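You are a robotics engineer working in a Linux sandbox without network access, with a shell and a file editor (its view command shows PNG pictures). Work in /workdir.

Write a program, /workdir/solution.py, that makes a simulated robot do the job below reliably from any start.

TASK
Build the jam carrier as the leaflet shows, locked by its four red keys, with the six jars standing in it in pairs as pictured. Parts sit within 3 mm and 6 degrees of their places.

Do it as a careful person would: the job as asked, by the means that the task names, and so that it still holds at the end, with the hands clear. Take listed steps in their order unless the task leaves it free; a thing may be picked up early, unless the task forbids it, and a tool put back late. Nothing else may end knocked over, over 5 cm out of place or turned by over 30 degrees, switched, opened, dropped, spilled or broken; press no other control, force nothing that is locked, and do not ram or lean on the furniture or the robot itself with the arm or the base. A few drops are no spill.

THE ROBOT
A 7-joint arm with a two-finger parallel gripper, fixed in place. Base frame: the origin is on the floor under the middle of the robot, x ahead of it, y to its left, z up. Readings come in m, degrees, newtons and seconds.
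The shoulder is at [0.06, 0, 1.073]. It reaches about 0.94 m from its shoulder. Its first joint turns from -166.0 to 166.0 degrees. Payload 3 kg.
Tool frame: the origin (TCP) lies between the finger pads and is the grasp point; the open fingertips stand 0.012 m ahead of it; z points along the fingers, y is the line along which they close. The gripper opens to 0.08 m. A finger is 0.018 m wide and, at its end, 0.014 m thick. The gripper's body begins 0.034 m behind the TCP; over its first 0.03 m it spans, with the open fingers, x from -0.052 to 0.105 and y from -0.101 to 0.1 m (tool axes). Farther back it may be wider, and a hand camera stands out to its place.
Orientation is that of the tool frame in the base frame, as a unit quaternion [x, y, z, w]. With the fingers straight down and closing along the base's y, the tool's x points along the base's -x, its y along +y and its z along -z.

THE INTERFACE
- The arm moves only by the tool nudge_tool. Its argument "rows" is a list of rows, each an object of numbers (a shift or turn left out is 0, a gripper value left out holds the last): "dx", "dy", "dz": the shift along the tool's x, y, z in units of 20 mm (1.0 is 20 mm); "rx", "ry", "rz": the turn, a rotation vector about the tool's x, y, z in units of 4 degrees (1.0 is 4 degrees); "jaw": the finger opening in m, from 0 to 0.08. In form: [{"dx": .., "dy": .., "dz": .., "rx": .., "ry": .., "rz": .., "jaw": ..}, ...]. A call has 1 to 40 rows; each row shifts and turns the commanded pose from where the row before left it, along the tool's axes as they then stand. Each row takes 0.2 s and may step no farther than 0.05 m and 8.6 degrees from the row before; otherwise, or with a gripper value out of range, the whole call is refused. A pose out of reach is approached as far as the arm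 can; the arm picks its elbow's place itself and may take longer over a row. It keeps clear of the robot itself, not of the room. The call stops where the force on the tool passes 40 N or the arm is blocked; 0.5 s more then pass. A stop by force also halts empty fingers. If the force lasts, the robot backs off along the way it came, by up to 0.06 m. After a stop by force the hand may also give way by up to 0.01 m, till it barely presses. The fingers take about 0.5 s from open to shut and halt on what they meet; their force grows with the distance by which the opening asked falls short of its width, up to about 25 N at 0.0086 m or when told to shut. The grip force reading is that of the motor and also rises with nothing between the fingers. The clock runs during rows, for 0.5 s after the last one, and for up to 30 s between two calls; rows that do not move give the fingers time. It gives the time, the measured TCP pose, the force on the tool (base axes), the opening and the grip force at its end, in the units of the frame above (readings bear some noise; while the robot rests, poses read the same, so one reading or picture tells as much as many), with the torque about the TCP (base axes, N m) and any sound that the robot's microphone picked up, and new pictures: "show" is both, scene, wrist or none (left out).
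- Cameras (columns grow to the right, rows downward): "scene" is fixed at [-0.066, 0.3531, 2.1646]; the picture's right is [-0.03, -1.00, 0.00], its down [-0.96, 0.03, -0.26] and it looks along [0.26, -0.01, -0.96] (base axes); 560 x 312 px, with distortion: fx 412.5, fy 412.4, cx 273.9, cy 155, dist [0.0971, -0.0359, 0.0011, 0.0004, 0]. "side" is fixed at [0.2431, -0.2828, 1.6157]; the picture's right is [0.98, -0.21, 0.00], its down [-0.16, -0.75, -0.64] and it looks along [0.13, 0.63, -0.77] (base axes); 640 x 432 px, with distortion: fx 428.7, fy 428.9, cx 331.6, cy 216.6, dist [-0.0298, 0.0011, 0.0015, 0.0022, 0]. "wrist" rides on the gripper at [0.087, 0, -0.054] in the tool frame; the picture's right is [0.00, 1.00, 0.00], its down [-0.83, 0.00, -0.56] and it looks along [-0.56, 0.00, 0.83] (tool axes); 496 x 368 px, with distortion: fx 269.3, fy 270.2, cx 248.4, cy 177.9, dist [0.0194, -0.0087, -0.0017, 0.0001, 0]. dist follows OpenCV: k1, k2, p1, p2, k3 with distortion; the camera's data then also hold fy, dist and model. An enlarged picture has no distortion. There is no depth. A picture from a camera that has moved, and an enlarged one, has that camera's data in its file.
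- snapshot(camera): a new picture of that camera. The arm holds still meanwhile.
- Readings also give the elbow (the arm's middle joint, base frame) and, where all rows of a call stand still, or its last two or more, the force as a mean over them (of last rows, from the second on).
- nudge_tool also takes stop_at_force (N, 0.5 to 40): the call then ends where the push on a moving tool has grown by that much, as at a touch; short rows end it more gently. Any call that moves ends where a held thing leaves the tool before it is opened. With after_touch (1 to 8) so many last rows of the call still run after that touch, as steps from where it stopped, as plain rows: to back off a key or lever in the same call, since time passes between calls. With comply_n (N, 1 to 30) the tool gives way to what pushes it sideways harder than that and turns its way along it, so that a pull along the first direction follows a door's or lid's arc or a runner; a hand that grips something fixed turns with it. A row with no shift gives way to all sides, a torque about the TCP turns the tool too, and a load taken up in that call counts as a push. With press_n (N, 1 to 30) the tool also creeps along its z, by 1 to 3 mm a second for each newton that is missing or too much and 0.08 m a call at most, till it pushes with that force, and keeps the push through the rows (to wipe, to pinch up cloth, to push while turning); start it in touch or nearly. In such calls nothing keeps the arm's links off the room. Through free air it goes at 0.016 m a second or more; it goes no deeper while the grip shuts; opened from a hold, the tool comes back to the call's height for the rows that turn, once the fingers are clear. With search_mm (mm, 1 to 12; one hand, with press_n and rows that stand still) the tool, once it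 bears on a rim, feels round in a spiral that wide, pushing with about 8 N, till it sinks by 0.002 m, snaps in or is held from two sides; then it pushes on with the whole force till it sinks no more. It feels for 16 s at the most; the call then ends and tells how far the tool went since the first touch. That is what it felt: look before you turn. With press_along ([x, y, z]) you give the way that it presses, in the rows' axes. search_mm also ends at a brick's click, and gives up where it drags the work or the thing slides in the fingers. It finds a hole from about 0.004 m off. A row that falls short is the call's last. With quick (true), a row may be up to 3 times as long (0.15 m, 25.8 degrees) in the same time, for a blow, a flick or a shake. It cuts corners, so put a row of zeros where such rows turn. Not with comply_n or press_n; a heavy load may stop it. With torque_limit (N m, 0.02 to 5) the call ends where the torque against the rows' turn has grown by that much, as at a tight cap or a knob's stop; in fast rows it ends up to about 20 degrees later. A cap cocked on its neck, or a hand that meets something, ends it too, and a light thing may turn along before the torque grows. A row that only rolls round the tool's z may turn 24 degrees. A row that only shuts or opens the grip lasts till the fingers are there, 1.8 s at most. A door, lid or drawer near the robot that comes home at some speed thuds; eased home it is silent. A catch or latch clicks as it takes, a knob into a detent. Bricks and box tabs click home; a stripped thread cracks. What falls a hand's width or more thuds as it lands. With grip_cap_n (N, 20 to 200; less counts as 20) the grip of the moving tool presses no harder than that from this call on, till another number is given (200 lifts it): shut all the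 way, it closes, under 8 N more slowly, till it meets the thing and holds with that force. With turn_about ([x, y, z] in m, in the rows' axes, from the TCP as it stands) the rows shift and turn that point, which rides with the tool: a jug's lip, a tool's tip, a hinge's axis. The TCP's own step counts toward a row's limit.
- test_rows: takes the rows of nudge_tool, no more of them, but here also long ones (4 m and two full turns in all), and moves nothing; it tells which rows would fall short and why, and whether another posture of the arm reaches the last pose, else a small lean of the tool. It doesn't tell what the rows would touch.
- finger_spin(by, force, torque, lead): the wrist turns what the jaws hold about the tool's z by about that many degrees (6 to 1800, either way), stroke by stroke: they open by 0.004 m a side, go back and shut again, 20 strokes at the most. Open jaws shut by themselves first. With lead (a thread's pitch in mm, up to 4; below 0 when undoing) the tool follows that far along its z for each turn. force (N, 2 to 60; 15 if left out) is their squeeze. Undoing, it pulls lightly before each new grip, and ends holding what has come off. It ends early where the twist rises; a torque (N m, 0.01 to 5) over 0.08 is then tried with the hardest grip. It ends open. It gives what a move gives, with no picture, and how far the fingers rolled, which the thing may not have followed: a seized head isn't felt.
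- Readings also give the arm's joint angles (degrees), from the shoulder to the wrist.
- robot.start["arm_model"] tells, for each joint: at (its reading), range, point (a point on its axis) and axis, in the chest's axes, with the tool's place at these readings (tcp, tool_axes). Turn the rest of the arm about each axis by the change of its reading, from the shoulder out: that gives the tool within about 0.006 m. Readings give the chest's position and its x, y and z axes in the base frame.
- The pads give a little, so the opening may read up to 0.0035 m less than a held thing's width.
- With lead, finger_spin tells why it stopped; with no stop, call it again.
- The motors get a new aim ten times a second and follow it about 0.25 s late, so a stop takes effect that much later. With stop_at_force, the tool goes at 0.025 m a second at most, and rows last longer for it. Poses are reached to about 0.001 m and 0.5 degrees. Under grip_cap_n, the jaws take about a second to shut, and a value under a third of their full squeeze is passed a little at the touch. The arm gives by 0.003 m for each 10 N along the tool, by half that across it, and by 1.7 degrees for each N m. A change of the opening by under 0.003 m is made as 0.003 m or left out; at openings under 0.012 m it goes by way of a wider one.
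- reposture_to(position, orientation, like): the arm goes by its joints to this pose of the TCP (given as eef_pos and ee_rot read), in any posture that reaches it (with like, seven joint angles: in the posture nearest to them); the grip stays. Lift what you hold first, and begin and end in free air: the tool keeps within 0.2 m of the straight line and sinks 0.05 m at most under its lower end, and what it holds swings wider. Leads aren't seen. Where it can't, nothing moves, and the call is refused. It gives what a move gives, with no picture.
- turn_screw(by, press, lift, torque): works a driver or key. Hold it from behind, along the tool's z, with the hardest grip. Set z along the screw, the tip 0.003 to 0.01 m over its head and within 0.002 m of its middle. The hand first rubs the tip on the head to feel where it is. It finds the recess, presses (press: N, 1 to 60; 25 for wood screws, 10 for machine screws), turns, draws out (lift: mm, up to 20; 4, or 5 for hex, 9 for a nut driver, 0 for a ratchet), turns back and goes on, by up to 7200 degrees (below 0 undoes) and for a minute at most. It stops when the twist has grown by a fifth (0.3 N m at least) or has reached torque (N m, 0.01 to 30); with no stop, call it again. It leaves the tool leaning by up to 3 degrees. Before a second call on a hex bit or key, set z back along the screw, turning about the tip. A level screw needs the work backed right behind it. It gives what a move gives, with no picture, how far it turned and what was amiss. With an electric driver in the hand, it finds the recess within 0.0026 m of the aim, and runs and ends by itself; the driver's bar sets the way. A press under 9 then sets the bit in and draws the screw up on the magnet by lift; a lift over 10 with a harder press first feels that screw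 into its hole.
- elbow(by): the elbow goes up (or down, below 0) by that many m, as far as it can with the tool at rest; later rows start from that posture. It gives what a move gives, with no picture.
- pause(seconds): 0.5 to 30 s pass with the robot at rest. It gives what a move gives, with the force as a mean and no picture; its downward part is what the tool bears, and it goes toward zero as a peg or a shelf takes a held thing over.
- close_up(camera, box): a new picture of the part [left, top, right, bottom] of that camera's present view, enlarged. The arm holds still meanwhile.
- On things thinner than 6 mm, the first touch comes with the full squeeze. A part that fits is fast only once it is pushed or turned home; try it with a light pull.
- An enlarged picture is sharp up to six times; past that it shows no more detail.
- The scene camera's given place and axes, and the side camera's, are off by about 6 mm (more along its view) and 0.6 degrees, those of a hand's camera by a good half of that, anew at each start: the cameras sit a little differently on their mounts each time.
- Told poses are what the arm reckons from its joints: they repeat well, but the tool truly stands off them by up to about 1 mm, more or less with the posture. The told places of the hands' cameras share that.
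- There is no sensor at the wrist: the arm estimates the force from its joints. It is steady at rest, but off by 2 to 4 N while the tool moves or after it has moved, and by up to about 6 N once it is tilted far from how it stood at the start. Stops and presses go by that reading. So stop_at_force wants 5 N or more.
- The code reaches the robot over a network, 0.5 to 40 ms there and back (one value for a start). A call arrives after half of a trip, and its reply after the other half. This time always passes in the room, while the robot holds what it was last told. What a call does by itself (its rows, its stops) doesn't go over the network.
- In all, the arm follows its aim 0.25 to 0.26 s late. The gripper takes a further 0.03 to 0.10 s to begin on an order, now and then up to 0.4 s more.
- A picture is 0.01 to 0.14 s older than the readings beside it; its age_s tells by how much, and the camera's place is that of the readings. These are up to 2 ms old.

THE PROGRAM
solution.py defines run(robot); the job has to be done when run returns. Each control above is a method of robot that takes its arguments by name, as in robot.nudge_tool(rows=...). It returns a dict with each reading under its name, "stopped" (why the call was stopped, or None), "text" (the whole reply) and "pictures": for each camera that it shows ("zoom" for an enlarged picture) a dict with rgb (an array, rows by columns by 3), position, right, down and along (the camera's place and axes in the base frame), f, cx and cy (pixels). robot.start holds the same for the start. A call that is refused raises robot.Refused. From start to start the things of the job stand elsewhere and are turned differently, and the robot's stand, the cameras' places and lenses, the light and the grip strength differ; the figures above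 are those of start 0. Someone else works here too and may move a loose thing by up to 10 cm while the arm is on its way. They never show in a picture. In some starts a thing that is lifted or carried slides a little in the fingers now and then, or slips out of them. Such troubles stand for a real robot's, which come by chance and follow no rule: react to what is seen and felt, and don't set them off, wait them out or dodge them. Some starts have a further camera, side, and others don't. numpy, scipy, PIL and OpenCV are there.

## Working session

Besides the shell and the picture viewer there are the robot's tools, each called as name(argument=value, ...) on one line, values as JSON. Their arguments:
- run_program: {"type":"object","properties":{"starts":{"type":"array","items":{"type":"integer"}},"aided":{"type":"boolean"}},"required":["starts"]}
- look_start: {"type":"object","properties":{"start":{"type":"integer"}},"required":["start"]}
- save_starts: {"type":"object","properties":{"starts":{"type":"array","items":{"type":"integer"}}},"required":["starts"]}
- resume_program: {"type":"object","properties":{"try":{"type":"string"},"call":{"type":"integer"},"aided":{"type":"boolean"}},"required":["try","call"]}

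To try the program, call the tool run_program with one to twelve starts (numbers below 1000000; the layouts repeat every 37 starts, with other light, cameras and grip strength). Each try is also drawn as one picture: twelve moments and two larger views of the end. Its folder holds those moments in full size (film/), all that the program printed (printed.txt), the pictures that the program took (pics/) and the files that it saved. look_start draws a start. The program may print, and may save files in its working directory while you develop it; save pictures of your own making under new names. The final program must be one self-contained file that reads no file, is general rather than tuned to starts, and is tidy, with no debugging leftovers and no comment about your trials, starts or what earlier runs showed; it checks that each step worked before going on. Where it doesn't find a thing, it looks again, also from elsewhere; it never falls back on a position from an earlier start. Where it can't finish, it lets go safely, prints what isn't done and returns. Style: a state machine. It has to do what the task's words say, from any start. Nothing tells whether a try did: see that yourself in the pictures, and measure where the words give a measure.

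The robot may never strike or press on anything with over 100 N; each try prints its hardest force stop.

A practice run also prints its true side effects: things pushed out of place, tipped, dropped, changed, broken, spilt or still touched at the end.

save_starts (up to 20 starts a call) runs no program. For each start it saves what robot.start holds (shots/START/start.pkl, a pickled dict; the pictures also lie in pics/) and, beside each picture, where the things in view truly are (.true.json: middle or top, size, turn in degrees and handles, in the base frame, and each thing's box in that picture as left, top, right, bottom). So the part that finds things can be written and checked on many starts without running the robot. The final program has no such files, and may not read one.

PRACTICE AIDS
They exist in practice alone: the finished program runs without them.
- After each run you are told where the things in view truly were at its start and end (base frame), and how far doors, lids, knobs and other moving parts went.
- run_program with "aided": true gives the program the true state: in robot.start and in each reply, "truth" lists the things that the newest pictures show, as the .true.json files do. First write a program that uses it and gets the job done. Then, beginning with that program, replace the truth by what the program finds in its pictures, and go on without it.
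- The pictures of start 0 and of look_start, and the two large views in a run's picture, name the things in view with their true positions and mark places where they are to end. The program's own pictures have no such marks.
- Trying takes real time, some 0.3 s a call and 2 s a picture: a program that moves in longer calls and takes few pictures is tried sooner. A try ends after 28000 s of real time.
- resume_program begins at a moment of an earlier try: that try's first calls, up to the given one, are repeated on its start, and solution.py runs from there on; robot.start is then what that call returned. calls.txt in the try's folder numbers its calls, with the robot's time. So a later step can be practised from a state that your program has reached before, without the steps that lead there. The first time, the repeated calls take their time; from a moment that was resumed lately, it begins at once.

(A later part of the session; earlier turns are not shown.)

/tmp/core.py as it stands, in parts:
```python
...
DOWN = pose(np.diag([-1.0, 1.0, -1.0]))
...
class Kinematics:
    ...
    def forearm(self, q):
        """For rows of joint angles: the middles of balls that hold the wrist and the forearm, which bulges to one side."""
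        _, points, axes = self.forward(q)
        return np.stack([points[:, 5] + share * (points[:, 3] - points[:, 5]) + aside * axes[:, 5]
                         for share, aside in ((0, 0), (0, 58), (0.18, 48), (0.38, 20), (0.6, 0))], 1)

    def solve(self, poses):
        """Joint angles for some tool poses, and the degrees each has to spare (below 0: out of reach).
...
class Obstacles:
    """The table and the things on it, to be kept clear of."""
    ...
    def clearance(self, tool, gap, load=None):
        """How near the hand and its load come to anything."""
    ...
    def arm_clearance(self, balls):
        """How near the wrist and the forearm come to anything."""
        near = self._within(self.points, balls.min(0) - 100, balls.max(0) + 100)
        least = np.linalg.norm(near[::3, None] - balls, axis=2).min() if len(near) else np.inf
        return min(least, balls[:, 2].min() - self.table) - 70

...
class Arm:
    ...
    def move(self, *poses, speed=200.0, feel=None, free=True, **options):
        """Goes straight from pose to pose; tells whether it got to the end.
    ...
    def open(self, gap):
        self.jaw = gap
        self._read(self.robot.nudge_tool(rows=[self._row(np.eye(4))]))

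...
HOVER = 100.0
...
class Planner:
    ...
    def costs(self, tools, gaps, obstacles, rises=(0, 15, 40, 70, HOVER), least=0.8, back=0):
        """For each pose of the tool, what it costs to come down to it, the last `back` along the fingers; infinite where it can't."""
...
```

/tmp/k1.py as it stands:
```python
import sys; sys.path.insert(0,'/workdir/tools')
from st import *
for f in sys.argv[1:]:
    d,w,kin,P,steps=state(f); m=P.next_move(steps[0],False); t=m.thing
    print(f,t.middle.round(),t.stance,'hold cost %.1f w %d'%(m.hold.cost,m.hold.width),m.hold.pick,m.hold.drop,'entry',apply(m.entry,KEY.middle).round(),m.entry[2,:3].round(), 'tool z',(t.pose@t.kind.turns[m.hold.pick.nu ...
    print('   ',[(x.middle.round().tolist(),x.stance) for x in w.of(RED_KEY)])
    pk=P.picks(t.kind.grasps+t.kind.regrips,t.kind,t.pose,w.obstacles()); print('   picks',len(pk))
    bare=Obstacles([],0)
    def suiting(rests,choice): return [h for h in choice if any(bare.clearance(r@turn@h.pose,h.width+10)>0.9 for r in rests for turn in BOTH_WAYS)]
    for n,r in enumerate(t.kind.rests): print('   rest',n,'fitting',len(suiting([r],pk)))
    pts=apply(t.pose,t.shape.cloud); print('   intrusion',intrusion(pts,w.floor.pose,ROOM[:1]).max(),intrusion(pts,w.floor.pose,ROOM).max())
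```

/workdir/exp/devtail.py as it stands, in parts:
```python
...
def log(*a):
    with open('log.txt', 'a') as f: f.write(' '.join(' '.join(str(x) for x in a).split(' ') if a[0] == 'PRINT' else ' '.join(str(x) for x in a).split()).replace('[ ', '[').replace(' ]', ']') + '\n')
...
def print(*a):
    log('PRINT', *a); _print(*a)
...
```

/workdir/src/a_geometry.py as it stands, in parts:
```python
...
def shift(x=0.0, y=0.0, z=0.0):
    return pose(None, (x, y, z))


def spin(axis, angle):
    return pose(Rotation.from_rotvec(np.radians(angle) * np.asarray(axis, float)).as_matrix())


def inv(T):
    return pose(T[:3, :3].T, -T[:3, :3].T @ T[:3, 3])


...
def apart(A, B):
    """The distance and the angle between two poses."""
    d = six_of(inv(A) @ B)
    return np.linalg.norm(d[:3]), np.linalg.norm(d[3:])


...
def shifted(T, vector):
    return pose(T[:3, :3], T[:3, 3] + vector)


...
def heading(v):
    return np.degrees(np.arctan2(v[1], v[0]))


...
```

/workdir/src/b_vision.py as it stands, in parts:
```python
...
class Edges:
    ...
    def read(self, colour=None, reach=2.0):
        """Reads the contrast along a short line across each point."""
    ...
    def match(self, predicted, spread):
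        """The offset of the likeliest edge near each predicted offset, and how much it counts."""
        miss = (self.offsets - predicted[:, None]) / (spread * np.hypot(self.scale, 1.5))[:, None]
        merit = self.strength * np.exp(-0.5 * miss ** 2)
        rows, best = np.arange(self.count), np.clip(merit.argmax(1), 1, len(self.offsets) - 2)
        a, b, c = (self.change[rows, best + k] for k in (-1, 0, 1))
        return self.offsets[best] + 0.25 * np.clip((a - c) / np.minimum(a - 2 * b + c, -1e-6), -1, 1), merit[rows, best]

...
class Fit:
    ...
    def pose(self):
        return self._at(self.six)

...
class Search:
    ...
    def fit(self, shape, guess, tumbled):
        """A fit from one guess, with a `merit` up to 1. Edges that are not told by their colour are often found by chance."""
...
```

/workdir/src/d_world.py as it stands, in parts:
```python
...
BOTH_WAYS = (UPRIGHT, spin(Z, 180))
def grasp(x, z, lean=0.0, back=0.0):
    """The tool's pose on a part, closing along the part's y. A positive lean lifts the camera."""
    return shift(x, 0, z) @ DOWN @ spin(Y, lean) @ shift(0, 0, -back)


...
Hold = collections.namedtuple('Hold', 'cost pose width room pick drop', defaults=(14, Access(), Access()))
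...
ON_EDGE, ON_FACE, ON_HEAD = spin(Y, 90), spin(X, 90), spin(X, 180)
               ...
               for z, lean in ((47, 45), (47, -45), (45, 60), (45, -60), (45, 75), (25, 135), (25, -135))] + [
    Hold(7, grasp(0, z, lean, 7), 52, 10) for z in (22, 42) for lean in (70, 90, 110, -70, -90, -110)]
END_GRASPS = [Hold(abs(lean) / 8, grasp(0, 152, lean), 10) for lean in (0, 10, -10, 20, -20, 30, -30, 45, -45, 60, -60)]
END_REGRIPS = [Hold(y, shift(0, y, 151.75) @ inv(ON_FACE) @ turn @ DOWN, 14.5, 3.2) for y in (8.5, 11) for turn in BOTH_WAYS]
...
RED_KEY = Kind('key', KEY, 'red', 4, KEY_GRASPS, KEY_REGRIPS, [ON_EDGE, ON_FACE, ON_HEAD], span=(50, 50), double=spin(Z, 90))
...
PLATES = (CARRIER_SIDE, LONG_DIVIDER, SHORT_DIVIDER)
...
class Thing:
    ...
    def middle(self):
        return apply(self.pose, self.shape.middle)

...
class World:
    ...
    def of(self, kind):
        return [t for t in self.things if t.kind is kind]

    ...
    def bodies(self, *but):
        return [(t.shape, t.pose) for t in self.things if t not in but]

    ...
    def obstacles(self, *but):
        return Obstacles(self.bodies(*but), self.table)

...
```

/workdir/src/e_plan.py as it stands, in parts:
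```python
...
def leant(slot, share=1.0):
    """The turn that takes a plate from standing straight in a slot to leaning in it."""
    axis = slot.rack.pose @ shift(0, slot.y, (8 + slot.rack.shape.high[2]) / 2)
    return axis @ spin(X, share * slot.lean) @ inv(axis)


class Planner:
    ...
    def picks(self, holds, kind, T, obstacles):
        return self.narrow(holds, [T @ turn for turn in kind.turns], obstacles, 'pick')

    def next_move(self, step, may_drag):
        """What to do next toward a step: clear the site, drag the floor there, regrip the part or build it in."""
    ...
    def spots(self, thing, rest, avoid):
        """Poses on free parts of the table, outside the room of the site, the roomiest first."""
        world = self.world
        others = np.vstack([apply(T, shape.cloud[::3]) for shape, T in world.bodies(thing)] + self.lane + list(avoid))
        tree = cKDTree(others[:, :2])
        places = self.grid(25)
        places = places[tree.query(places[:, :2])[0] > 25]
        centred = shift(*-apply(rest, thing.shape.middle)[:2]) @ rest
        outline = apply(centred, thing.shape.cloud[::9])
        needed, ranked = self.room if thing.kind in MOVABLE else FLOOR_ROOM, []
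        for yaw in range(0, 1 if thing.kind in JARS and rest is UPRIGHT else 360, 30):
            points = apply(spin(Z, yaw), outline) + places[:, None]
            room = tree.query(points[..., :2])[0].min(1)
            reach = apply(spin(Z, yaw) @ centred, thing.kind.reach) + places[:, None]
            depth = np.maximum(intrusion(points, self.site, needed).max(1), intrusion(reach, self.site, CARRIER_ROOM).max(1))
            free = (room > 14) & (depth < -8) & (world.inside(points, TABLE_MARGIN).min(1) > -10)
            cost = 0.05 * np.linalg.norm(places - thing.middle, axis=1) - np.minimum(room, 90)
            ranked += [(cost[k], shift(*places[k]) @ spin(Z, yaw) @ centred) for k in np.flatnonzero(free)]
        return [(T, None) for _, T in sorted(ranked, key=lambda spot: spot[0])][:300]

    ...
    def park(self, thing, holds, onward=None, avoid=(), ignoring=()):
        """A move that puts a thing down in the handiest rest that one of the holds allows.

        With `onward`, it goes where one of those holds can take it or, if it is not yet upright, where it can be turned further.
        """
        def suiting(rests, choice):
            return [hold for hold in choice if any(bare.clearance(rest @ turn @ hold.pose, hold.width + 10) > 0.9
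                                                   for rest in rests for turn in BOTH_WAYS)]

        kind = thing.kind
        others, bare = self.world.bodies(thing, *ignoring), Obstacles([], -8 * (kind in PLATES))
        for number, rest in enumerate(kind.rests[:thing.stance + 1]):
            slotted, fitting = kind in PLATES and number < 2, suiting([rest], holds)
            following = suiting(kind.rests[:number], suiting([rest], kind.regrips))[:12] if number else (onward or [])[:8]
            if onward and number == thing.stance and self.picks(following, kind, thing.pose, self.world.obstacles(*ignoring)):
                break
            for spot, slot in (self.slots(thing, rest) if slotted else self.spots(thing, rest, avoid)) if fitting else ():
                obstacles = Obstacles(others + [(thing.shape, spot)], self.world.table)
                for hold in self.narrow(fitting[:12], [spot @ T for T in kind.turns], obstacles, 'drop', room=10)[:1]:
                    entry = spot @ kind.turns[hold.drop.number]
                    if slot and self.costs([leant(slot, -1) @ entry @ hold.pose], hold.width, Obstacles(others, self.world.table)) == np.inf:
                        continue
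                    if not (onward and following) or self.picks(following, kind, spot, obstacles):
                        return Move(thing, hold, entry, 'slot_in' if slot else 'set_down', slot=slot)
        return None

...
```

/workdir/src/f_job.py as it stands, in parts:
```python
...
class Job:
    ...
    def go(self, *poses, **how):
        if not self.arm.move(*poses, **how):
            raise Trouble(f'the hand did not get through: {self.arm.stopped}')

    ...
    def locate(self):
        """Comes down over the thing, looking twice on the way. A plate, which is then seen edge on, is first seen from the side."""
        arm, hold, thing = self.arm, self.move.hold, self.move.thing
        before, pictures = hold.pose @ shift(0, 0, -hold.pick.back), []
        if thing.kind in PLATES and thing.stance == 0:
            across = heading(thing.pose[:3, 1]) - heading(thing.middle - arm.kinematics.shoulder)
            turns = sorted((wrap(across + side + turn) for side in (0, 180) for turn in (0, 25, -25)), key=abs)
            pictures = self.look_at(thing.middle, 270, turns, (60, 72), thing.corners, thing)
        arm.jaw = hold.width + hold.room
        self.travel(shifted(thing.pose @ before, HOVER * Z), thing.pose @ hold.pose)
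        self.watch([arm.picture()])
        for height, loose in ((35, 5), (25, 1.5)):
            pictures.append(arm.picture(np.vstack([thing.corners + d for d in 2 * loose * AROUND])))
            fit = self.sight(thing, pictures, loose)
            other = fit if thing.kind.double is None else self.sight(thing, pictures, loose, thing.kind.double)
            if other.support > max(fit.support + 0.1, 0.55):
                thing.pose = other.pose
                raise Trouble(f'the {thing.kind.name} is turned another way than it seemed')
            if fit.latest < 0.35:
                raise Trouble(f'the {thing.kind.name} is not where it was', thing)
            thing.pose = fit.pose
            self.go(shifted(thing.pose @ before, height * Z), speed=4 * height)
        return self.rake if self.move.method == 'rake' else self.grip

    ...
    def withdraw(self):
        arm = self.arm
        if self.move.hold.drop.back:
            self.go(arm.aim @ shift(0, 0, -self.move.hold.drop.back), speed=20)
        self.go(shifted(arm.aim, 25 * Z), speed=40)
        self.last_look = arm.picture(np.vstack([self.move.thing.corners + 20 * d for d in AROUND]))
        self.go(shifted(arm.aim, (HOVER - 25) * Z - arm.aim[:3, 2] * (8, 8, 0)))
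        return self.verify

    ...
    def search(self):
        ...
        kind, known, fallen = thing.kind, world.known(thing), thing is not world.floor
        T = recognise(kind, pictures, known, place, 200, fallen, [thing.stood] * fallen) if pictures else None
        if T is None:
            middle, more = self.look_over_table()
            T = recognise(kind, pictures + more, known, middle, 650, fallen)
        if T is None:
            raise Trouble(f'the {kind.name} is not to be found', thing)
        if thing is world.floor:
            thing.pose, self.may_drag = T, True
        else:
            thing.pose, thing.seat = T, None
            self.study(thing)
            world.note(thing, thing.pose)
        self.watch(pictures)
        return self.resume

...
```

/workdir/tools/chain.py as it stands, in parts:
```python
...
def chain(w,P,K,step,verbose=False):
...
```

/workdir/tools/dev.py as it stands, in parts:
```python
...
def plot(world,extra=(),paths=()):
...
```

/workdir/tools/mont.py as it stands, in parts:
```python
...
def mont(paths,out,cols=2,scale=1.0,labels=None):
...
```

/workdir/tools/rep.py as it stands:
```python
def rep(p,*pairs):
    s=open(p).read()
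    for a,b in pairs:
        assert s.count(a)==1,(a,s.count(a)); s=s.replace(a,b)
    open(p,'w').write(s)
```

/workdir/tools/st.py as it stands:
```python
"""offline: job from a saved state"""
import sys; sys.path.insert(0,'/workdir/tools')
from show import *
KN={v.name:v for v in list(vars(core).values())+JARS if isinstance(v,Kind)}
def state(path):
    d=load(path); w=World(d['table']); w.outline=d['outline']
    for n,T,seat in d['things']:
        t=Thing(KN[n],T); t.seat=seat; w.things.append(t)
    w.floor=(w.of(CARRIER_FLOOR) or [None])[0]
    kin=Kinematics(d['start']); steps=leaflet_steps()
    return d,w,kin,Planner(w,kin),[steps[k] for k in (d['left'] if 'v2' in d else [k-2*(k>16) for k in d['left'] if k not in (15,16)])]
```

```bash
cd /workdir && python - <<'E'
import sys; sys.path.insert(0,'tools')
from rep import rep
rep('src/f_job.py',
('''            thing.pose, self.may_drag = T, True
''','''            thing.pose, self.may_drag = min((T @ turn for turn in BOTH_WAYS), key=lambda found: apart(found, thing.pose)[1]), True
'''))
E
cat > /tmp/k2.py <<'E'
import sys; sys.path.insert(0,'/workdir/tools')
from st import *
k=RED_KEY; allh=k.grasps+k.regrips
def desc(h):
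    R=h.pose; turn=round(heading(R[:3,1])-90); Q=inv(spin(Z,turn))@R
    return 'turn %d x %.1f z %.1f lean %.0f w %d'%(turn,Q[0,3],Q[2,3],np.degrees(np.arctan2((inv(DOWN)@Q)[0,2],(inv(DOWN)@Q)[2,2])),h.width)
bare=Obstacles([],0)
C=np.array([[max(bare.clearance(r@turn@h.pose,h.width+10) for turn in BOTH_WAYS) for r in k.rests] for h in allh])
for h,c in zip(allh,C):
    if (c>0.9).sum()>1: print('%.1f'%h.cost,desc(h),c.round(1))
E
python /tmp/k2.py; OMP_NUM_THREADS=1 python /tmp/k1.py runs/029_start41/state_0284.pkl runs/029_start41/state_0310.pkl runs/029_start41/state_0333.pkl; grep -c "== set_down key" runs/029_start41/log.txt
```

```text
0.5 turn 0 x -8.0 z 38.0 lean -41 w 16 [   5.6    1.3  -94.  -210.7]
0.5 turn 0 x -10.0 z 38.0 lean -38 w 16 [  10.6    3.5  -94.  -216.8]
1.0 turn 0 x -10.5 z 38.0 lean -42 w 16 [   4.     3.8  -94.  -208.5]
2.0 turn 0 x 10.0 z 33.0 lean 60 w 16 [  10.5    3.1  -94.  -154. ]
1.5 turn 90 x -8.0 z 38.0 lean -41 w 16 [   5.6  -94.     1.3 -210.7]
1.5 turn 90 x -10.0 z 38.0 lean -38 w 16 [  10.6  -94.     3.5 -216.8]
2.0 turn 90 x -10.5 z 38.0 lean -42 w 16 [   4.   -94.     3.8 -208.5]
3.0 turn 90 x 10.0 z 33.0 lean 60 w 16 [  10.5  -94.     3.1 -154. ]
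3.0 turn 90 x -9.5 z 8.0 lean -118 w 16 [-144.4  -94.     2.7    5.2]
4.0 turn 90 x 9.5 z 7.0 lean 143 w 16 [-211.8  -94.     3.1    5.3]
7.0 turn 0 x -7.7 z 38.2 lean -40 w 16 [   7.5    1.1  -94.  -213. ]
6.2 turn 0 x 7.8 z 33.5 lean 60 w 16 [  11.     0.9  -94.  -154.5]
7.0 turn 0 x 10.4 z 35.0 lean 60 w 16 [  12.5    3.5  -94.  -156. ]
7.0 turn 90 x -7.7 z 38.2 lean -40 w 16 [   7.5  -94.     1.1 -213. ]
6.2 turn 90 x 7.8 z 33.5 lean 60 w 16 [  11.   -94.     0.9 -154.5]
7.0 turn 90 x 10.4 z 35.0 lean 60 w 16 [  12.5  -94.     3.5 -156. ]
runs/029_start41/state_0284.pkl [514.  72. 760.] 3 hold cost 8.5 w 16 Access(number=np.int64(0), back=0) Access(number=np.int64(0), back=0) entry [450. 490. 760.] [ 0.  0. -1.] tool z [-0. -0. -1.]
    [([466.0, 245.0, 760.0], 0), ([514.0, 72.0, 760.0], 3), ([509.0, 111.0, 760.0], 0), ([686.0, 106.0, 760.0], 0)]
   picks 9
   rest 0 fitting 0
   rest 1 fitting 0
   rest 2 fitting 0
   rest 3 fitting 9
   intrusion -180.18233821893398 -99.0
runs/029_start41/state_0310.pkl [450. 490. 759.] 3 hold cost 4.3 w 16 Access(number=np.int64(0), back=0) Access(number=np.int64(0), back=0) entry [450. 490. 760.] [ 0.  0. -1.] tool z [-0. -0. -1.]
    [([466.0, 245.0, 760.0], 0), ([450.0, 490.0, 759.0], 3), ([509.0, 111.0, 760.0], 0), ([686.0, 106.0, 760.0], 0)]
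   picks 17
   rest 0 fitting 0
   rest 1 fitting 0
   rest 2 fitting 0
   rest 3 fitting 17
   intrusion -48.78551752628559 -48.78551752628559
runs/029_start41/state_0333.pkl [449. 491. 759.] 3 hold cost 4.3 w 16 Access(number=np.int64(1), back=0) Access(number=np.int64(0), back=0) entry [450. 490. 760.] [ 0.  0. -1.] tool z [ 0.01 -0.01 -1.  ]
    [([466.0, 245.0, 760.0], 0), ([449.0, 491.0, 759.0], 3), ([509.0, 111.0, 760.0], 0), ([686.0, 106.0, 760.0], 0)]
   picks 17
   rest 0 fitting 0
   rest 1 fitting 0
   rest 2 fitting 0
   rest 3 fitting 17
   intrusion -50.0436995680362 -50.0436995680362
20
```

```bash
cd /workdir && cat >> /tmp/k2.py <<'E'
print()
d,w,kin,P,steps=state('runs/029_start41/state_0310.pkl'); t=w.of(RED_KEY)[1]; print(t.pose[:3],w.table)
for h,c in zip(allh,C):
    if c[3]>0.9 and max(c[:3])>0.9:
        for turn in k.turns:
            T=t.pose@turn@h.pose; q,sp=kin.solve([T])
            print(desc(h),q[0].round(),sp.round(),'clear all %.1f others %.1f bare %.1f arm %.1f'%(w.obstacles().clearance(T,h.width+h.room),w.obstacles(t).clearance(T,h.width+h.room),Obstacles([],w.table).clearance(T,h.width+h.room),w.obstacles().arm_clearance(kin.forearm(q)[0])),P.costs([T],h.width+h.room,w.obstacles()))
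E
python /tmp/k2.py | tail -9
```

```text
7.0 turn 90 x 10.4 z 35.0 lean 60 w 16 [  12.5  -94.     3.5 -156. ]

[[  0.87   0.49  -0.   450.55]
 [  0.49  -0.87  -0.   490.52]
 [ -0.     0.    -1.   777.72]] 740.9006544554635
turn 90 x -9.5 z 8.0 lean -118 w 16 [ 66.  66.   0.  67. -45.  94. -36.] [33.] clear all 0.2 others 0.2 bare 3.9 arm 88.2 [inf]
turn 90 x -9.5 z 8.0 lean -118 w 16 [ 38.  46.  -0. 105.  83.  62.  32.] [53.] clear all -13.6 others -13.6 bare 4.0 arm 40.7 [inf]
turn 90 x 9.5 z 7.0 lean 143 w 16 [  45.   41.    0.  109.   66.   39. -130.] [58.] clear all -16.7 others -16.7 bare 4.1 arm 159.1 [inf]
turn 90 x 9.5 z 7.0 lean 143 w 16 [103.  71. -55.  88.  24.  64. 109.] [7.] clear all -8.5 others -8.5 bare 4.1 arm 110.1 [inf]
```

```bash
cd /workdir && python - <<'E'
import sys; sys.path.insert(0,'tools')
from rep import rep
rep('src/e_plan.py',
('''        places = places[tree.query(places[:, :2])[0] > 25]
''','''        places = places[(tree.query(places[:, :2])[0] > 25) & (np.linalg.norm((places - thing.middle)[:, :2], axis=1) > 30)]
'''),
('''self.picks(following, kind, spot, obstacles):''','''self.picks(following, kind, shifted(spot, -0.7 * Z), obstacles):'''))
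E
OMP_NUM_THREADS=1 python /tmp/k1.py runs/029_start41/state_0284.pkl runs/029_start41/state_0310.pkl | grep entry; tools/tr.sh runs/029_start42 150 14; ls runs/029_start42/state_0[5-9]*; cat tools/chain.py
```

```text
runs/029_start41/state_0284.pkl [514.  72. 760.] 3 hold cost 8.5 w 16 Access(number=np.int64(0), back=0) Access(number=np.int64(0), back=0) entry [450. 490. 760.] [ 0.  0. -1.] tool z [-0. -0. -1.]
runs/029_start41/state_0310.pkl [450. 490. 759.] 3 hold cost 4.3 w 16 Access(number=np.int64(0), back=0) Access(number=np.int64(0), back=0) entry [475. 515. 760.] [ 0.  0. -1.] tool z [-0. -0. -1.]
FOUND key [9, 10] (array([496.5, 305.9, 759.9]), 'up', array([-0., 0., 1.]))
FOUND key [11, 12] (array([391.7, 266.3, 759.4]), 'up', array([-0., -0., 1.]))
FOUND key [13, 14] (array([556.5, 263.1, 759.8]), 'up', array([0., -0., 1.]))
FOUND key [15, 16] (array([565.7, 88.3, 763.3]), 'up', array([0. , 0.1, 1.]))
INJECT quince jar tipped
TROUBLE let go on purpose call 414 pic 128
FOUND quince jar [129, 130, 131] (array([639. , 91.3, 765.7]), 'up', array([-1., -0., 0.]))
FOUND quince jar [132, 133] (array([638.7, 91.9, 766.4]), 'up', array([-1., 0., 0.]))
INJECT quince jar tipped
TROUBLE let go on purpose call 474 pic 147
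FOUND quince jar [148, 149] (array([685.5, 401.3, 766.3]), 'up', array([-1., 0., -0.]))
FOUND quince jar [150, 151] (array([685.9, 401.1, 766.5]), 'up', array([-1., -0., -0.]))
FOUND quince jar [160, 161] (array([674.7, 416.3, 766.6]), 'up', array([-1., 0., 0.]))
INJECT damson jar tipped
runs/029_start42/state_0515.pkl
runs/029_start42/state_0539.pkl
runs/029_start42/state_0567.pkl
runs/029_start42/state_0612.pkl
runs/029_start42/state_0640.pkl
runs/029_start42/state_0654.pkl
runs/029_start42/state_0668.pkl
runs/029_start42/state_0682.pkl
runs/029_start42/state_0696.pkl
runs/029_start42/state_0710.pkl
runs/029_start42/state_0724.pkl
runs/029_start42/state_0738.pkl
runs/029_start42/state_0752.pkl
"""chain.py KINDWORD N [seed]: drops a part offline along its way and lets the planner bring it home"""
import sys; sys.path.insert(0,'/workdir/tools')
from st import *
def states(word):
    out=[]
    for run in sorted(glob.glob('runs/023_start*')):
        seen=set()
        for f in sorted(glob.glob(run+'/state_0*.pkl'))[::-1]:
            d=load(f); left=tuple(d['left'])
            if left and left not in seen and not d['may_drag']:
                seen.add(left)
                if word in leaflet_steps()[left[0]].kind.name: out.append(f)
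    return out
def fall(w,th,place,rest,yaw):
    T=shift(*place[:2],w.table)@spin(Z,yaw)@shift(*-apply(rest,th.shape.middle)[:2])@rest
    P=w.obstacles(th).points; tree=cKDTree(P[:,:2]); C=apply(T,th.shape.cloud)
    under=np.unique(np.concatenate([[]]+[np.array(i) for i in tree.query_ball_point(C[::4,:2],3)])).astype(int)
    if not len(under): return T,'table'
    top=P[under,2].max()-w.table
    if top<30 and top>20:
        S=P[under][P[under,2]>w.table+top-1][:,:2]
        try: ok=(ConvexHull(S).equations@np.r_[apply(T,th.shape.middle)[:2],1]).max()<-2
        except Exception: ok=False
        if ok: return shifted(T,top*Z),'on%.0f'%top
    return None,None
def chain(w,P,K,step,verbose=False):
    line=''; tool=None
    for n in range(7):
        m=P.next_move(step,False)
        if m is None: return False,line+' FAIL'
        th=m.thing; h=m.hold.pose; pick=th.pose@th.kind.turns[m.hold.pick.number]@h
        entry=m.entry if m.step is None else w.floor.pose@m.entry; place=(leant(m.slot,-1) if m.slot else UPRIGHT)@entry@h
        H=[entry@a@h for a in m.step.hovers] if m.step else [shifted(place,45*Z)]; hover=H[K.solve(H)[1].argmax()]
        if tool is None: tool=P.view(th.middle,300,[heading(th.middle)+a for a in (0,40,-40,80)],(58,70))
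        r1=tool is None or P.route(tool,K.solve([tool])[0][0],shifted(pick@shift(0,0,-m.hold.pick.back),HOVER*Z),pick,m.width+m.hold.room,w.obstacles())
        a=shifted(pick,LIFT*Z); r2=m.method=='rake' or P.route(a,K.leading_to([a],K.solve([pick])[0])[0][0],hover,place,m.width,w.obstacles(th),(th.shape,inv(h)))
        tilt=lambda T:np.degrees(np.arccos(np.clip(-T[2,2],-1,1)))
        line+=' [%s %s w%.0f %.0f%s>%.0f%s%s]'%(m.method,th.kind.name.split()[0],m.width,tilt(pick),'b'*bool(m.hold.pick.back),tilt(place),'b'*bool(m.hold.drop.back),' s%d'%m.slot.width if m.slot else '')
        if r1 is None or r2 is None: return False,line+' ROUTE%d'%(1 if r1 is None else 2)
        if m.step: return True,line
        th.pose=m.entry
        tool=None if m.method=='rake' else shifted(place@shift(0,0,-m.hold.drop.back),HOVER*Z)
    return False,line+' LOOP'
if __name__=='__main__':
    word,N=sys.argv[1],int(sys.argv[2]); rng=np.random.default_rng(int(sys.argv[3]) if len(sys.argv)>3 else 0); S=states(word); good=n=0
    while n<N:
        f=S[rng.integers(len(S))]; d,w,K,P,steps=state(f); step=steps[0]
        if step.method=='pin_bar' and w.bar.seat is None: continue
        loose=[t for t in w.of(step.kind) if t.seat is None]; th=loose[rng.integers(len(loose))]
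        for other in loose:
            if other is not th: other.kind=Kind('fixed',other.shape,'wood')
        for k in range(30):
            s=rng.uniform(0,1); place=th.middle*(1-s)+w.floor.middle*s+rng.normal(size=3)*45
            rests=th.kind.rests[1:] if th.kind not in PLATES else th.kind.rests[2:]
            rest=rests[rng.integers(len(rests))]@th.kind.turns[rng.integers(len(th.kind.turns))]
            if th.kind in JARS: rest=th.kind.rests[1]
            T,where=fall(w,th,place,rest,heading(th.pose[:3,0])+rng.normal()*40+180*rng.integers(2))
            if T is not None and w.inside(place,60)>0: break
        else: continue
        th.pose=T; t=time.time(); pickle.dump((f,w.things.index(th),T),open('/tmp/chain_%s_%d.pkl'%(word,n),'wb'))
        ok,line=chain(w,P,K,step); good+=ok; n+=1
        print(n-1,f[9:-4].replace('/state',''),where,'r%.0f'%np.linalg.norm((T[:3,3]-K.shoulder)[:2]),line,'%.0fs'%(time.time()-t),flush=True)
    print(good,'of',n)
```

```bash
cd /workdir && python - <<'E'
import sys; sys.path.insert(0,'tools')
from rep import rep
rep('src/e_plan.py',
('''                    if not (onward and following) or self.picks(following, kind, shifted(spot, -0.7 * Z), obstacles):
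''','''                    if not (onward and following) or any(map(leeway, self.picks(following, kind, spot, obstacles))):
'''),
('''        kind = thing.kind
        others, bare = self.world.bodies(thing, *ignoring), Obstacles([], -8 * (kind in PLATES))
''','''        def leeway(hold):
            return beside.clearance(spot @ kind.turns[hold.pick.number] @ hold.pose, hold.width + hold.room) > 4

        kind, others = thing.kind, self.world.bodies(thing, *ignoring)
        bare, beside = Obstacles([], -8 * (kind in PLATES)), Obstacles(others, self.world.table - 4)
'''),
('''                    if slot and self.costs([leant(slot, -1) @ entry @ hold.pose], hold.width, Obstacles(others, self.world.table)) == np.inf:
''','''                    if slot and self.costs([leant(slot, -1) @ entry @ hold.pose], hold.width, beside) == np.inf:
'''))
E
OMP_NUM_THREADS=1 python /tmp/k1.py runs/029_start41/state_0284.pkl runs/029_start41/state_0310.pkl | grep entry; grep -n "def plot" -A22 tools/dev.py | head -40; cat > /tmp/j6.py <<'E'
import sys; sys.path.insert(0,'/workdir/tools')
from st import *
d,w,kin,P,steps=state('runs/029_start42/state_0640.pkl')
for t in w.things:
    if t.seat is None: print(t.kind.name,t.middle.round(),t.stance,t.pose[:3,2].round(2),'r %.0f'%np.linalg.norm((t.middle-kin.shoulder)[:2]))
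print(steps[0].kind.name,P.next_move(steps[0],False))
mont([plot(w,[],[])],'/workdir/pics/m.png',1)
E
OMP_NUM_THREADS=1 python /tmp/j6.py
```

```text
runs/029_start41/state_0284.pkl [514.  72. 760.] 3 hold cost 8.5 w 16 Access(number=np.int64(0), back=0) Access(number=np.int64(0), back=0) entry [450. 490. 760.] [ 0.  0. -1.] tool z [-0. -0. -1.]
runs/029_start41/state_0310.pkl [450. 490. 759.] 3 hold cost 4.3 w 16 Access(number=np.int64(0), back=0) Access(number=np.int64(0), back=0) entry [475. 515. 760.] [ 0.  0. -1.] tool z [-0. -0. -1.]
48:def plot(world,extra=(),paths=()):
49-    a=heading(world.of(STANDING_LEAFLET)[0].pose[:3,3]-(60,0,0)); V=spin(Z,90-a)@shift(-60,0,0)
50-    im=np.full((350,500,3),60,np.uint8); k=0.4
51-    def px(P): P=apply(V,P); return np.c_[250+P[:,0]*k,350-(P[:,1]-150)*k].astype(np.int32)
52-    for r in (400,500,600,700,800): cv2.circle(im,(250,410),int(r*k),(100,100,100))
53-    for t in world.things:
54-        if t.kind.name in COL: cv2.fillPoly(im,[cv2.convexHull(px(t.corners)) if t.kind.name!='floor' else px(apply(t.pose,np.c_[FLOOR_OUTLINE,np.zeros(16)]))],COL[t.kind.name])
55-    for shape,T in extra: cv2.polylines(im,[cv2.convexHull(px(apply(T,shape.corners)))],True,(0,255,255))
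56-    for P,z in paths:
57-        for a,b,h in zip(px(P),px(P)[1:],z): cv2.line(im,tuple(map(int,a)),tuple(map(int,b)),(0,255,0) if h<60 else (255,255,255) if h<130 else (255,0,255))
58-    return im
rack of the sides [ 96. 667. 751.] 0 [0. 0. 1.] r 667
rack of the ends [267. 743. 754.] 0 [-0.  0.  1.] r 771
damson jar [798. 452. 767.] 1 [-0.77  0.64  0.01] r 865
tomato jar [607. 233. 777.] 0 [ 0. -0.  1.] r 595
tomato jar [769.  62. 777.] 0 [ 0. -0.  1.] r 712
key block [523. 170. 752.] 0 [-0. -0.  1.] r 494
bar [279. 374. 748.] 0 [ 0. -0.  1.] r 433
leaflet [704. 659. 872.] 0 [ 0. -0.  1.] r 921
key [496. 306. 760.] 0 [-0. -0.  1.] r 533
key [557. 263. 760.] 0 [-0. -0.  1.] r 562
damson jar None
```

View /workdir/pics/m.png

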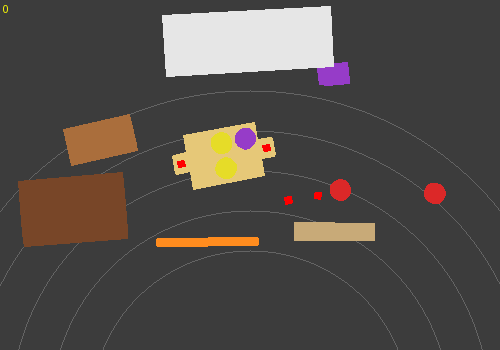

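```bash
cd /workdir && grep -n "^JAR\|^LID" src/a_geometry.py; python - <<'E'
import sys; sys.path.insert(0,'tools')
from rep import rep
rep('src/d_world.py',
('''for z in (22, 42) for lean in (70, 90, 110, -70, -90, -110)]
''','''for z in (22, 42) for lean in (70, 90, 110, -70, -90, -110)] + [
    Hold(10, shift(0, 0, 37) @ inv(ON_EDGE) @ spin(Z, turn) @ grasp(0, 4), 74, 6) for turn in (90, -90)]
'''))
E
cat >> /tmp/j6.py <<'E'
from chain import chain
print(chain(w,P,kin,steps[0]))
d,w,kin,P,steps=state('runs/029_start41/state_0284.pkl')
m=P.next_move(steps[0],False); t=m.thing; t.pose=m.entry; print(t.pose[:3])
for h in P.picks(t.kind.regrips,t.kind,t.pose,w.obstacles()):
    T=t.pose@t.kind.turns[h.pick.number]@h.pose
    if T[2,2]>-0.9: print(h.cost,T[:3,2],w.obstacles(t).clearance(T,30))
print(chain(w,P,kin,steps[0]))
d2,w2,*_=state('runs/029_start41/state_0310.pkl')
for a,b in zip(w.things,w2.things):
    if apart(a.pose,b.pose)[0]>0.5: print(a.kind.name,apart(a.pose,b.pose))
E
OMP_NUM_THREADS=1 python /tmp/j6.py | tail -12
```

```text
266:JAR = Shape(drum(26, 0, 55), drum(22.5, 61, 74))
267:LID = Shape(drum(22.5, 61, 73.4))
(True, ' [set_down damson w74 30>10] [set_down damson w52 18>75] [stand_jar damson w45 8>8]')
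[[ -0.5    0.87   0.   449.9 ]
 [  0.87   0.5    0.   489.99]
 [  0.     0.    -1.   778.9 ]]
4.902172814261361 [-0.52 -0.3  -0.8 ] 5.313481339336931
9.86213397876635 [-0.32  0.56 -0.77] 3.2149115128212316
9.86213397876635 [-0.56 -0.32 -0.77] 3.2149115128212316
12.521503912780883 [-0.32  0.56 -0.77] 0.9167781834643165
12.521503912780883 [-0.56 -0.32 -0.77] 0.9167781834643165
(True, ' [set_down damson w45 0>0] [set_down key w16 37>53] [set_down key w16 30>60] [drop_key key w16 38>38]')
damson jar (np.float64(54.959367669538345), np.float64(179.99999343625433))
key (np.float64(36.825592536957245), np.float64(179.98486612821745))
```

```bash
cd /workdir && L=$(grep -n "call 353" runs/029_start47/log.txt | head -1 | cut -d: -f1); sed -n "$((L)),\$p" runs/029_start47/log.txt | grep "^==\|sight SIDE \|see_held\|TROUBLE\|FOUND" | sed 's/ cpu [0-9]* mb [0-9]*//; s/| .*//; s/ q \[.*//; s/ call.*//; s/six \[[^]]*\]//' | cut -c1-100 | tr '\n' ';' | cut -c1-3000
```

```text
== grip side;== lift side;== carry side;fit see_held SIDE [111]  sup 0.83 n 175;== bring side;== hang_side side;fit see_held SIDE [112]  sup 0.79 n 175;fit see_held SIDE [113]  sup 0.80 n 175;fit see_held SIDE [114]  sup 0.80 n 175;fit see_held SIDE [115]  sup 0.81 n 175;TROUBLE the side does not go in;== recover side;== put_away side;== bring side;== slot_in side;fit see_held SIDE [116]  sup 0.83 n 175;fit see_held SIDE [117]  sup 0.83 n 175;fit see_held SIDE [118]  sup 0.89 n 173;== release side;== verify side;fit sight SIDE [119]  sup 0.91 n 181;== choose left 13;== locate side;fit sight SIDE [120, 122]  sup 0.84 n 250;fit sight SIDE [120, 122]  sup 0.70 n 264;fit sight SIDE [120, 122, 123]  sup 0.88 n 425;fit sight SIDE [120, 122, 123]  sup 0.79 n 444;== grip side;== lift side;== carry side;fit see_held SIDE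 [124]  sup 0.92 n 144;== bring side;== slot_in side;fit see_held SIDE [125]  sup 0.93 n 144;fit see_held SIDE [126]  sup 0.94 n 145;fit see_held SIDE [127]  sup 0.94 n 144;== release side;== verify side;fit sight SIDE [128]  sup 0.93 n 177;== choose left 13;== locate side;fit sight SIDE [129, 131]  sup 0.84 n 319;fit sight SIDE [129, 131]  sup 0.87 n 334;fit sight SIDE [129, 131, 132]  sup 0.85 n 492;fit sight SIDE [129, 131, 132]  sup 0.88 n 516;== grip side;== lift side;== carry side;fit see_held SIDE [133]  sup 0.83 n 161;== bring side;== hang_side side;fit see_held SIDE [134]  sup 0.82 n 161;fit see_held SIDE [135]  sup 0.80 n 162;fit see_held SIDE [136]  sup 0.79 n 160;fit see_held SIDE [137]  sup 0.78 n 160;TROUBLE the side does not go in;== recover side;== carry side;fit see_held SIDE [140]  sup 0.83 n 162;== bring side;== hang_side side;fit see_held SIDE [141]  sup 0.82 n 161;fit see_held SIDE [142]  sup 0.81 n 160;fit see_held SIDE [143]  sup 0.80 n 160;fit see_held SIDE [144]  sup 0.78 n 161;TROUBLE the side does not go in;== recover side;== carry side;fit see_held SIDE [147]  sup 0.83 n 162;== bring side;== hang_side side;fit see_held SIDE [148]  sup 0.81 n 162;fit see_held SIDE [149]  sup 0.81 n 162;fit see_held SIDE [150]  sup 0.79 n 162;fit see_held SIDE [151]  sup 0.78 n 164;TROUBLE the side does not go in;== recover side;== put_away side;== bring side;== slot_in side;fit see_held SIDE [152]  sup 0.82 n 163;fit see_held SIDE [153]  sup 0.84 n 163;fit see_held SIDE [154]  sup 0.84 n 160;== release side;== verify side;fit sight SIDE [155]  sup 0.88 n 172;== choose left 13;== locate side;fit sight SIDE [156, 158]  sup 0.87 n 315;fit sight SIDE [156, 158]  sup 0.92 n 330;fit sight SIDE [156, 158, 159]  sup 0.87 n 488;fit sight SIDE [156, 158, 159]  sup 0.91 n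 511;== grip side;== lift side;== carry side;fit see_held SIDE [160]  sup 0.83 n 161;== bring side;== hang_side side;fit see_held SIDE [161]  sup 0.81 n 160;fit see_held SIDE [162]  sup 0.80 n 161;fit see_held SIDE [163]  sup 0.79 n 162;fit see_held SIDE [164]  sup 0.78 n 160;TROUBLE the side does not go in;== recover side;== carry side;fit see_held SIDE [167]  sup 0.84 n 1
```

```bash
cd /workdir && cat > /tmp/flip.py <<'E'
import re,glob,collections,numpy as np
S=collections.defaultdict(list)
for f in sorted(glob.glob('runs/02[3-9]_start*/log.txt')):
    L=open(f).read().split('\n'); 
    for a,b in zip(L,L[1:]):
        m=[re.match(r'fit sight (\w+) (\[.*?\]) six .* sup ([\d.]+) n (\d+)',x) for x in (a,b)]
        if all(m) and m[0][1]==m[1][1] and m[0][2]==m[1][2]:
            S[m[0][1],m[0][2].count(',')+1].append((round(float(m[1][3])-float(m[0][3]),2),float(m[0][3]),f[5:-8],m[0][2]))
for k,v in sorted(S.items()):
    d=np.array([x[0] for x in v]); print(k,len(v),np.percentile(d,[0,10,50,90,100]).round(2),[x for x in sorted(v)[::-1][:7] if x[0]>-0.01])
E
python /tmp/flip.py | cut -c1-420
```

```text
('BAR', 1) 44 [-0.46 -0.45 -0.42 -0.36  0.44] [(0.44, 0.5, '028_start0', '[196]')]
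('BAR', 2) 43 [-0.47 -0.45 -0.4  -0.29 -0.12] []
('JAR', 1) 14 [-0.29 -0.28 -0.22 -0.07 -0.03] []
('JAR', 2) 14 [-0.31 -0.31 -0.2   0.02  0.06] [(0.06, 0.67, '029_start44', '[206, 207]'), (0.03, 0.66, '029_start38', '[205, 206]')]
('KEY', 1) 159 [-0.51 -0.45 -0.28 -0.07  0.08] [(0.08, 0.32, '025_start4', '[95]'), (0.04, 0.84, '028_start13', '[296]'), (0.03, 0.86, '023_start11', '[191]'), (0.02, 0.87, '028_start3', '[314]'), (0.02, 0.87, '028_start13', '[288]'), (0.01, 0.91, '023_start14', '[197]'), (0.01, 0.9, '028_start0', '[237]')]
('KEY', 2) 158 [-0.52 -0.45 -0.28 -0.08  0.03] [(0.03, 0.86, '023_start11', '[191, 192]'), (0.03, 0.82, '028_start13', '[288, 289]'), (0.03, 0.32, '023_start10', '[226, 227]'), (0.02, 0.84, '028_start13', '[296, 297]'), (0.02, 0.82, '023_start16', '[213, 214]'), (0.01, 0.91, '023_start14', '[197, 198]'), (0.01, 0.88, '028_start0', '[237, 238]')]
('LID', 1) 47 [-0.82 -0.79 -0.76 -0.68 -0.63] []
('LID', 2) 47 [-0.8  -0.77 -0.72 -0.63 -0.38] []
('LONG', 1) 10 [-0.03 -0.01  0.    0.    0.01] [(0.01, 0.86, '025_start2', '[168]'), (0.0, 0.96, '025_start6', '[84]'), (0.0, 0.96, '025_start18', '[132]'), (0.0, 0.96, '025_start1', '[92]'), (0.0, 0.96, '025_start1', '[102]'), (0.0, 0.94, '025_start18', '[151]'), (0.0, 0.92, '025_start2', '[157]')]
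('LONG', 2) 22 [-0.08 -0.06 -0.04  0.01  0.03] [(0.03, 0.88, '025_start4', '[160, 161]'), (0.01, 0.95, '025_start1', '[92, 93]'), (0.01, 0.85, '025_start2', '[168, 169]'), (0.0, 0.93, '025_start18', '[132, 133]'), (0.0, 0.92, '025_start6', '[84, 85]'), (0.0, 0.9, '025_start5', '[128, 129]'), (0.0, 0.9, '025_start18', '[151, 152]')]
('LONG', 3) 12 [-0.06 -0.05 -0.03 -0.02 -0.02] []
('SHORT', 1) 26 [-0.15 -0.12 -0.04 -0.02 -0.01] []
('SHORT', 2) 50 [-0.14 -0.1  -0.06 -0.03 -0.02] []
('SHORT', 3) 24 [-0.07 -0.07 -0.05 -0.04 -0.03] []
('SIDE', 1) 22 [-0.17 -0.14 -0.08 -0.04  0.01] [(0.01, 0.8, '029_start47', '[100]'), (0.0, 0.85, '029_start47', '[109]')]
('SIDE', 2) 50 [-0.18 -0.15 -0.13 -0.06  0.05] [(0.05, 0.87, '029_start47', '[156, 158]'), (0.03, 0.84, '029_start47', '[129, 131]'), (0.03, 0.62, '029_start47', '[100, 101]')]
('SIDE', 3) 28 [-0.16 -0.14 -0.12 -0.1   0.04] [(0.04, 0.87, '029_start47', '[156, 158, 159]'), (0.03, 0.85, '029_start47', '[129, 131, 132]')]
```

```bash
cd /workdir && python - <<'E'
import sys; sys.path.insert(0,'tools')
from rep import rep
rep('src/f_job.py',
('''        if thing.kind in PLATES and thing.stance == 0:
''','''        if thing.kind in PLATES and abs(thing.pose[2, 2]) > 0.9:
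'''),
('''        arm.jaw = hold.width + hold.room
''','''        arm.jaw, doubt = hold.width + hold.room, 0.015 if pictures else 0.1
'''),
('''max(fit.support + 0.1, 0.55)''','''max(fit.support + doubt, 0.55)'''),
('''        self.go(shifted(arm.aim, (HOVER - 25) * Z - arm.aim[:3, 2] * (8, 8, 0)))
        return self.verify''','''        arm.move(shifted(arm.aim, (HOVER - 25) * Z - arm.aim[:3, 2] * (8, 8, 0)))
        return self.verify'''))
E
cat exp/x_drop.py exp/x_tip.py; (OMP_NUM_THREADS=1 timeout 570 python tools/bench.py "" 0 > /tmp/b0.txt 2>&1 &); OMP_NUM_THREADS=1 timeout 540 python tools/bench.py "" 1 > /tmp/b1.txt 2>&1; tail -qn1 /tmp/b0.txt /tmp/b1.txt; awk '$(NF-1)=="None" || $(NF-1)>3.4' /tmp/b0.txt /tmp/b1.txt
```

```text
# ---- development only: let go of things at random to test the recoveries
DROP = dict(key=0.5, jar=0.3, bar=0.5)
_inj = dict(rng=None, done=set())
def _lose(job, poses):
    arm = job.arm; arm.jaw = min(job.move.width + 9, 80)
    arm.move(*poses); arm.open(arm.jaw); arm.open(0)
    log('   INJECT', job.move.thing.kind.name, 'lowest %.0f' % (apply(arm.tool @ job.held, job.move.thing.shape.corners)[:, 2].min() - job.world.table), 'in carrier', apply(job.in_carrier(), job.move.thing.shape.middle), 'gap %.1f' % arm.gap)
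    raise Trouble('let go on purpose')
_lift0, _bring0 = Job.lift, Job.bring
def _lift1(self):
    if _inj['rng'] is None: _inj['rng'] = np.random.default_rng(int(abs(self.arm.mount[:3, 3]).sum() * 1000) + SEED)
    rng, m = _inj['rng'], self.move; key = (len(self.steps), m.thing.kind.name); _inj['at'] = None
    p = [v for k, v in DROP.items() if k in m.thing.kind.name]
    if m.step and key not in _inj['done']:
        _inj['done'].add(key)
        if p and rng.random() < p[0]:
            if rng.random() < 0.25:
                self.go(shifted(self.arm.aim, rng.uniform(5, 25) * Z), speed=60); _lose(self, [shifted(self.arm.aim, 15 * Z)])
            _inj['at'] = rng.uniform(0.1, 0.95)
    return _lift0(self)
def _bring1(self):
    at, _inj['at'] = _inj.get('at'), None
    if at is None: return _bring0(self)
    arm = self.arm
    def follow(sweep, goal):
        del arm.follow
        k = max(int(at * (len(sweep) - 1)), 1); T = arm.kinematics.forward(sweep)[0]
        Arm.follow(arm, sweep[:k + 1], T[k])
        _lose(self, list(T[min(k + 1, len(sweep) - 1):][:3]))
    arm.follow = follow
    return _bring0(self)
Job.lift, Job.bring = _lift1, _bring1
SEED = 0


# ---- development only: tip jars over to test the recoveries
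_inj = dict(rng=None, done=set())
_carry0 = Job.carry
def _carry1(self):
    if _inj['rng'] is None: _inj['rng'] = np.random.default_rng(int(abs(self.arm.mount[:3, 3]).sum() * 1000))
    rng, m, arm = _inj['rng'], self.move, self.arm; key = len(self.steps)
    if m.step and m.thing.kind in JARS and key not in _inj['done']:
        _inj['done'].add(key)
        if rng.random() < 0.5:
            obs = self.world.obstacles(m.thing); load = (JAR, self.held)
            for k in range(200):
                T = shifted(arm.aim, rng.uniform(25, 60) * Z + rng.normal(size=3) * (25, 25, 0)) @ spin(Z, rng.uniform(-40, 40)) @ spin(Y, rng.choice([-1, 1]) * rng.uniform(40, 55))
                if self.arm.kinematics.solve([T])[1][0] > 10 and obs.clearance(T, 80, load) > 8:
                    self.go(shifted(arm.aim, 50 * Z)); self.travel(T, T); arm.open(70); arm.open(0)
                    log('   INJECT', m.thing.kind.name, 'tipped'); raise Trouble('let go on purpose')
    return _carry0(self)
_carry1.__name__ = 'carry'
Job.carry = _carry1
30 of 31 358s
30 of 30 381s
021_start13 [39, 40] R 25 off 0 -> None 2.6s
30 of 31 358s
30 of 30 381s
```

```bash
cd /workdir && head -12 tools/survtest.py | cut -c1-200; (OMP_NUM_THREADS=1 timeout 1500 python tools/survtest.py 0 2 > /tmp/s0.txt 2>&1 &); OMP_NUM_THREADS=1 timeout 1500 python tools/survtest.py 1 2 > /tmp/s1.txt 2>&1; sleep 45; cat /tmp/s0.txt /tmp/s1.txt | cut -c1-150
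```

```text
"""survtest.py PART OF [kinds]: the survey's recognition on the recorded pictures against the saved truth"""
import sys,json,re; sys.path.insert(0,'/workdir/tools')
from st import *
def truth(n):
    out={}
    for f in glob.glob(f'/workdir/shots/{n}/pics/*.true.json'):
        for t in json.load(open(f))['things']:
            if 'centre' in t: out[(t['name'],tuple(t['centre']))]=t
    return list(out.values())
def survey(d):
    s,w,kin,P,steps=state(sorted(glob.glob(d+'/state_0*.pkl'))[0])
    pics=[getpic(d,n) for n in range(1,9)]
Still running in the background as job /tmp/bash_jobs.1000/dd295cba4e10 (pid 24048).
```

```bash
cd /workdir; cat /tmp/bash_jobs.1000/dd295cba4e10/rc 2>/dev/null; pgrep -fa survtest; cat /tmp/s0.txt /tmp/s1.txt | cut -c1-150
```

```text
0
runs/019_start0 63s []
runs/019_start12 42s ['damson 6']
runs/019_start4 46s []
runs/019_start9 68s []
runs/021_start13 66s []
runs/021_start19 72s []
runs/021_start4 58s []
runs/022_start10 62s []
runs/022_start14 59s []
runs/022_start3 58s []
runs/022_start8 48s []
runs/023_start11 65s []
runs/023_start15 47s []
runs/023_start7 49s []
runs/025_start1 73s []
runs/025_start2 46s []
runs/025_start5 52s []
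runs/025_start9 57s []
runs/028_start12 45s []
runs/028_start17 46s []
runs/028_start6 63s []
runs/029_start38 68s []
runs/029_start41 52s []
runs/029_start44 41s []
runs/029_start47 49s []
runs/019_start1 77s ['leaflet 68']
runs/019_start17 42s []
runs/019_start6 58s []
runs/021_start12 45s []
runs/021_start17 48s []
runs/021_start2 49s []
runs/021_start5 62s []
runs/022_start11 65s []
runs/022_start15 51s []
runs/022_start7 54s []
runs/023_start10 60s []
runs/023_start14 55s []
runs/023_start16 56s []
runs/023_start8 45s []
runs/025_start18 59s []
runs/025_start4 74s []
runs/025_start6 61s []
runs/028_start0 62s []
runs/028_start13 67s []
runs/028_start3 53s []
runs/028_start9 63s []
runs/029_start39 42s []
runs/029_start42 53s []
runs/029_start45 43s []
```

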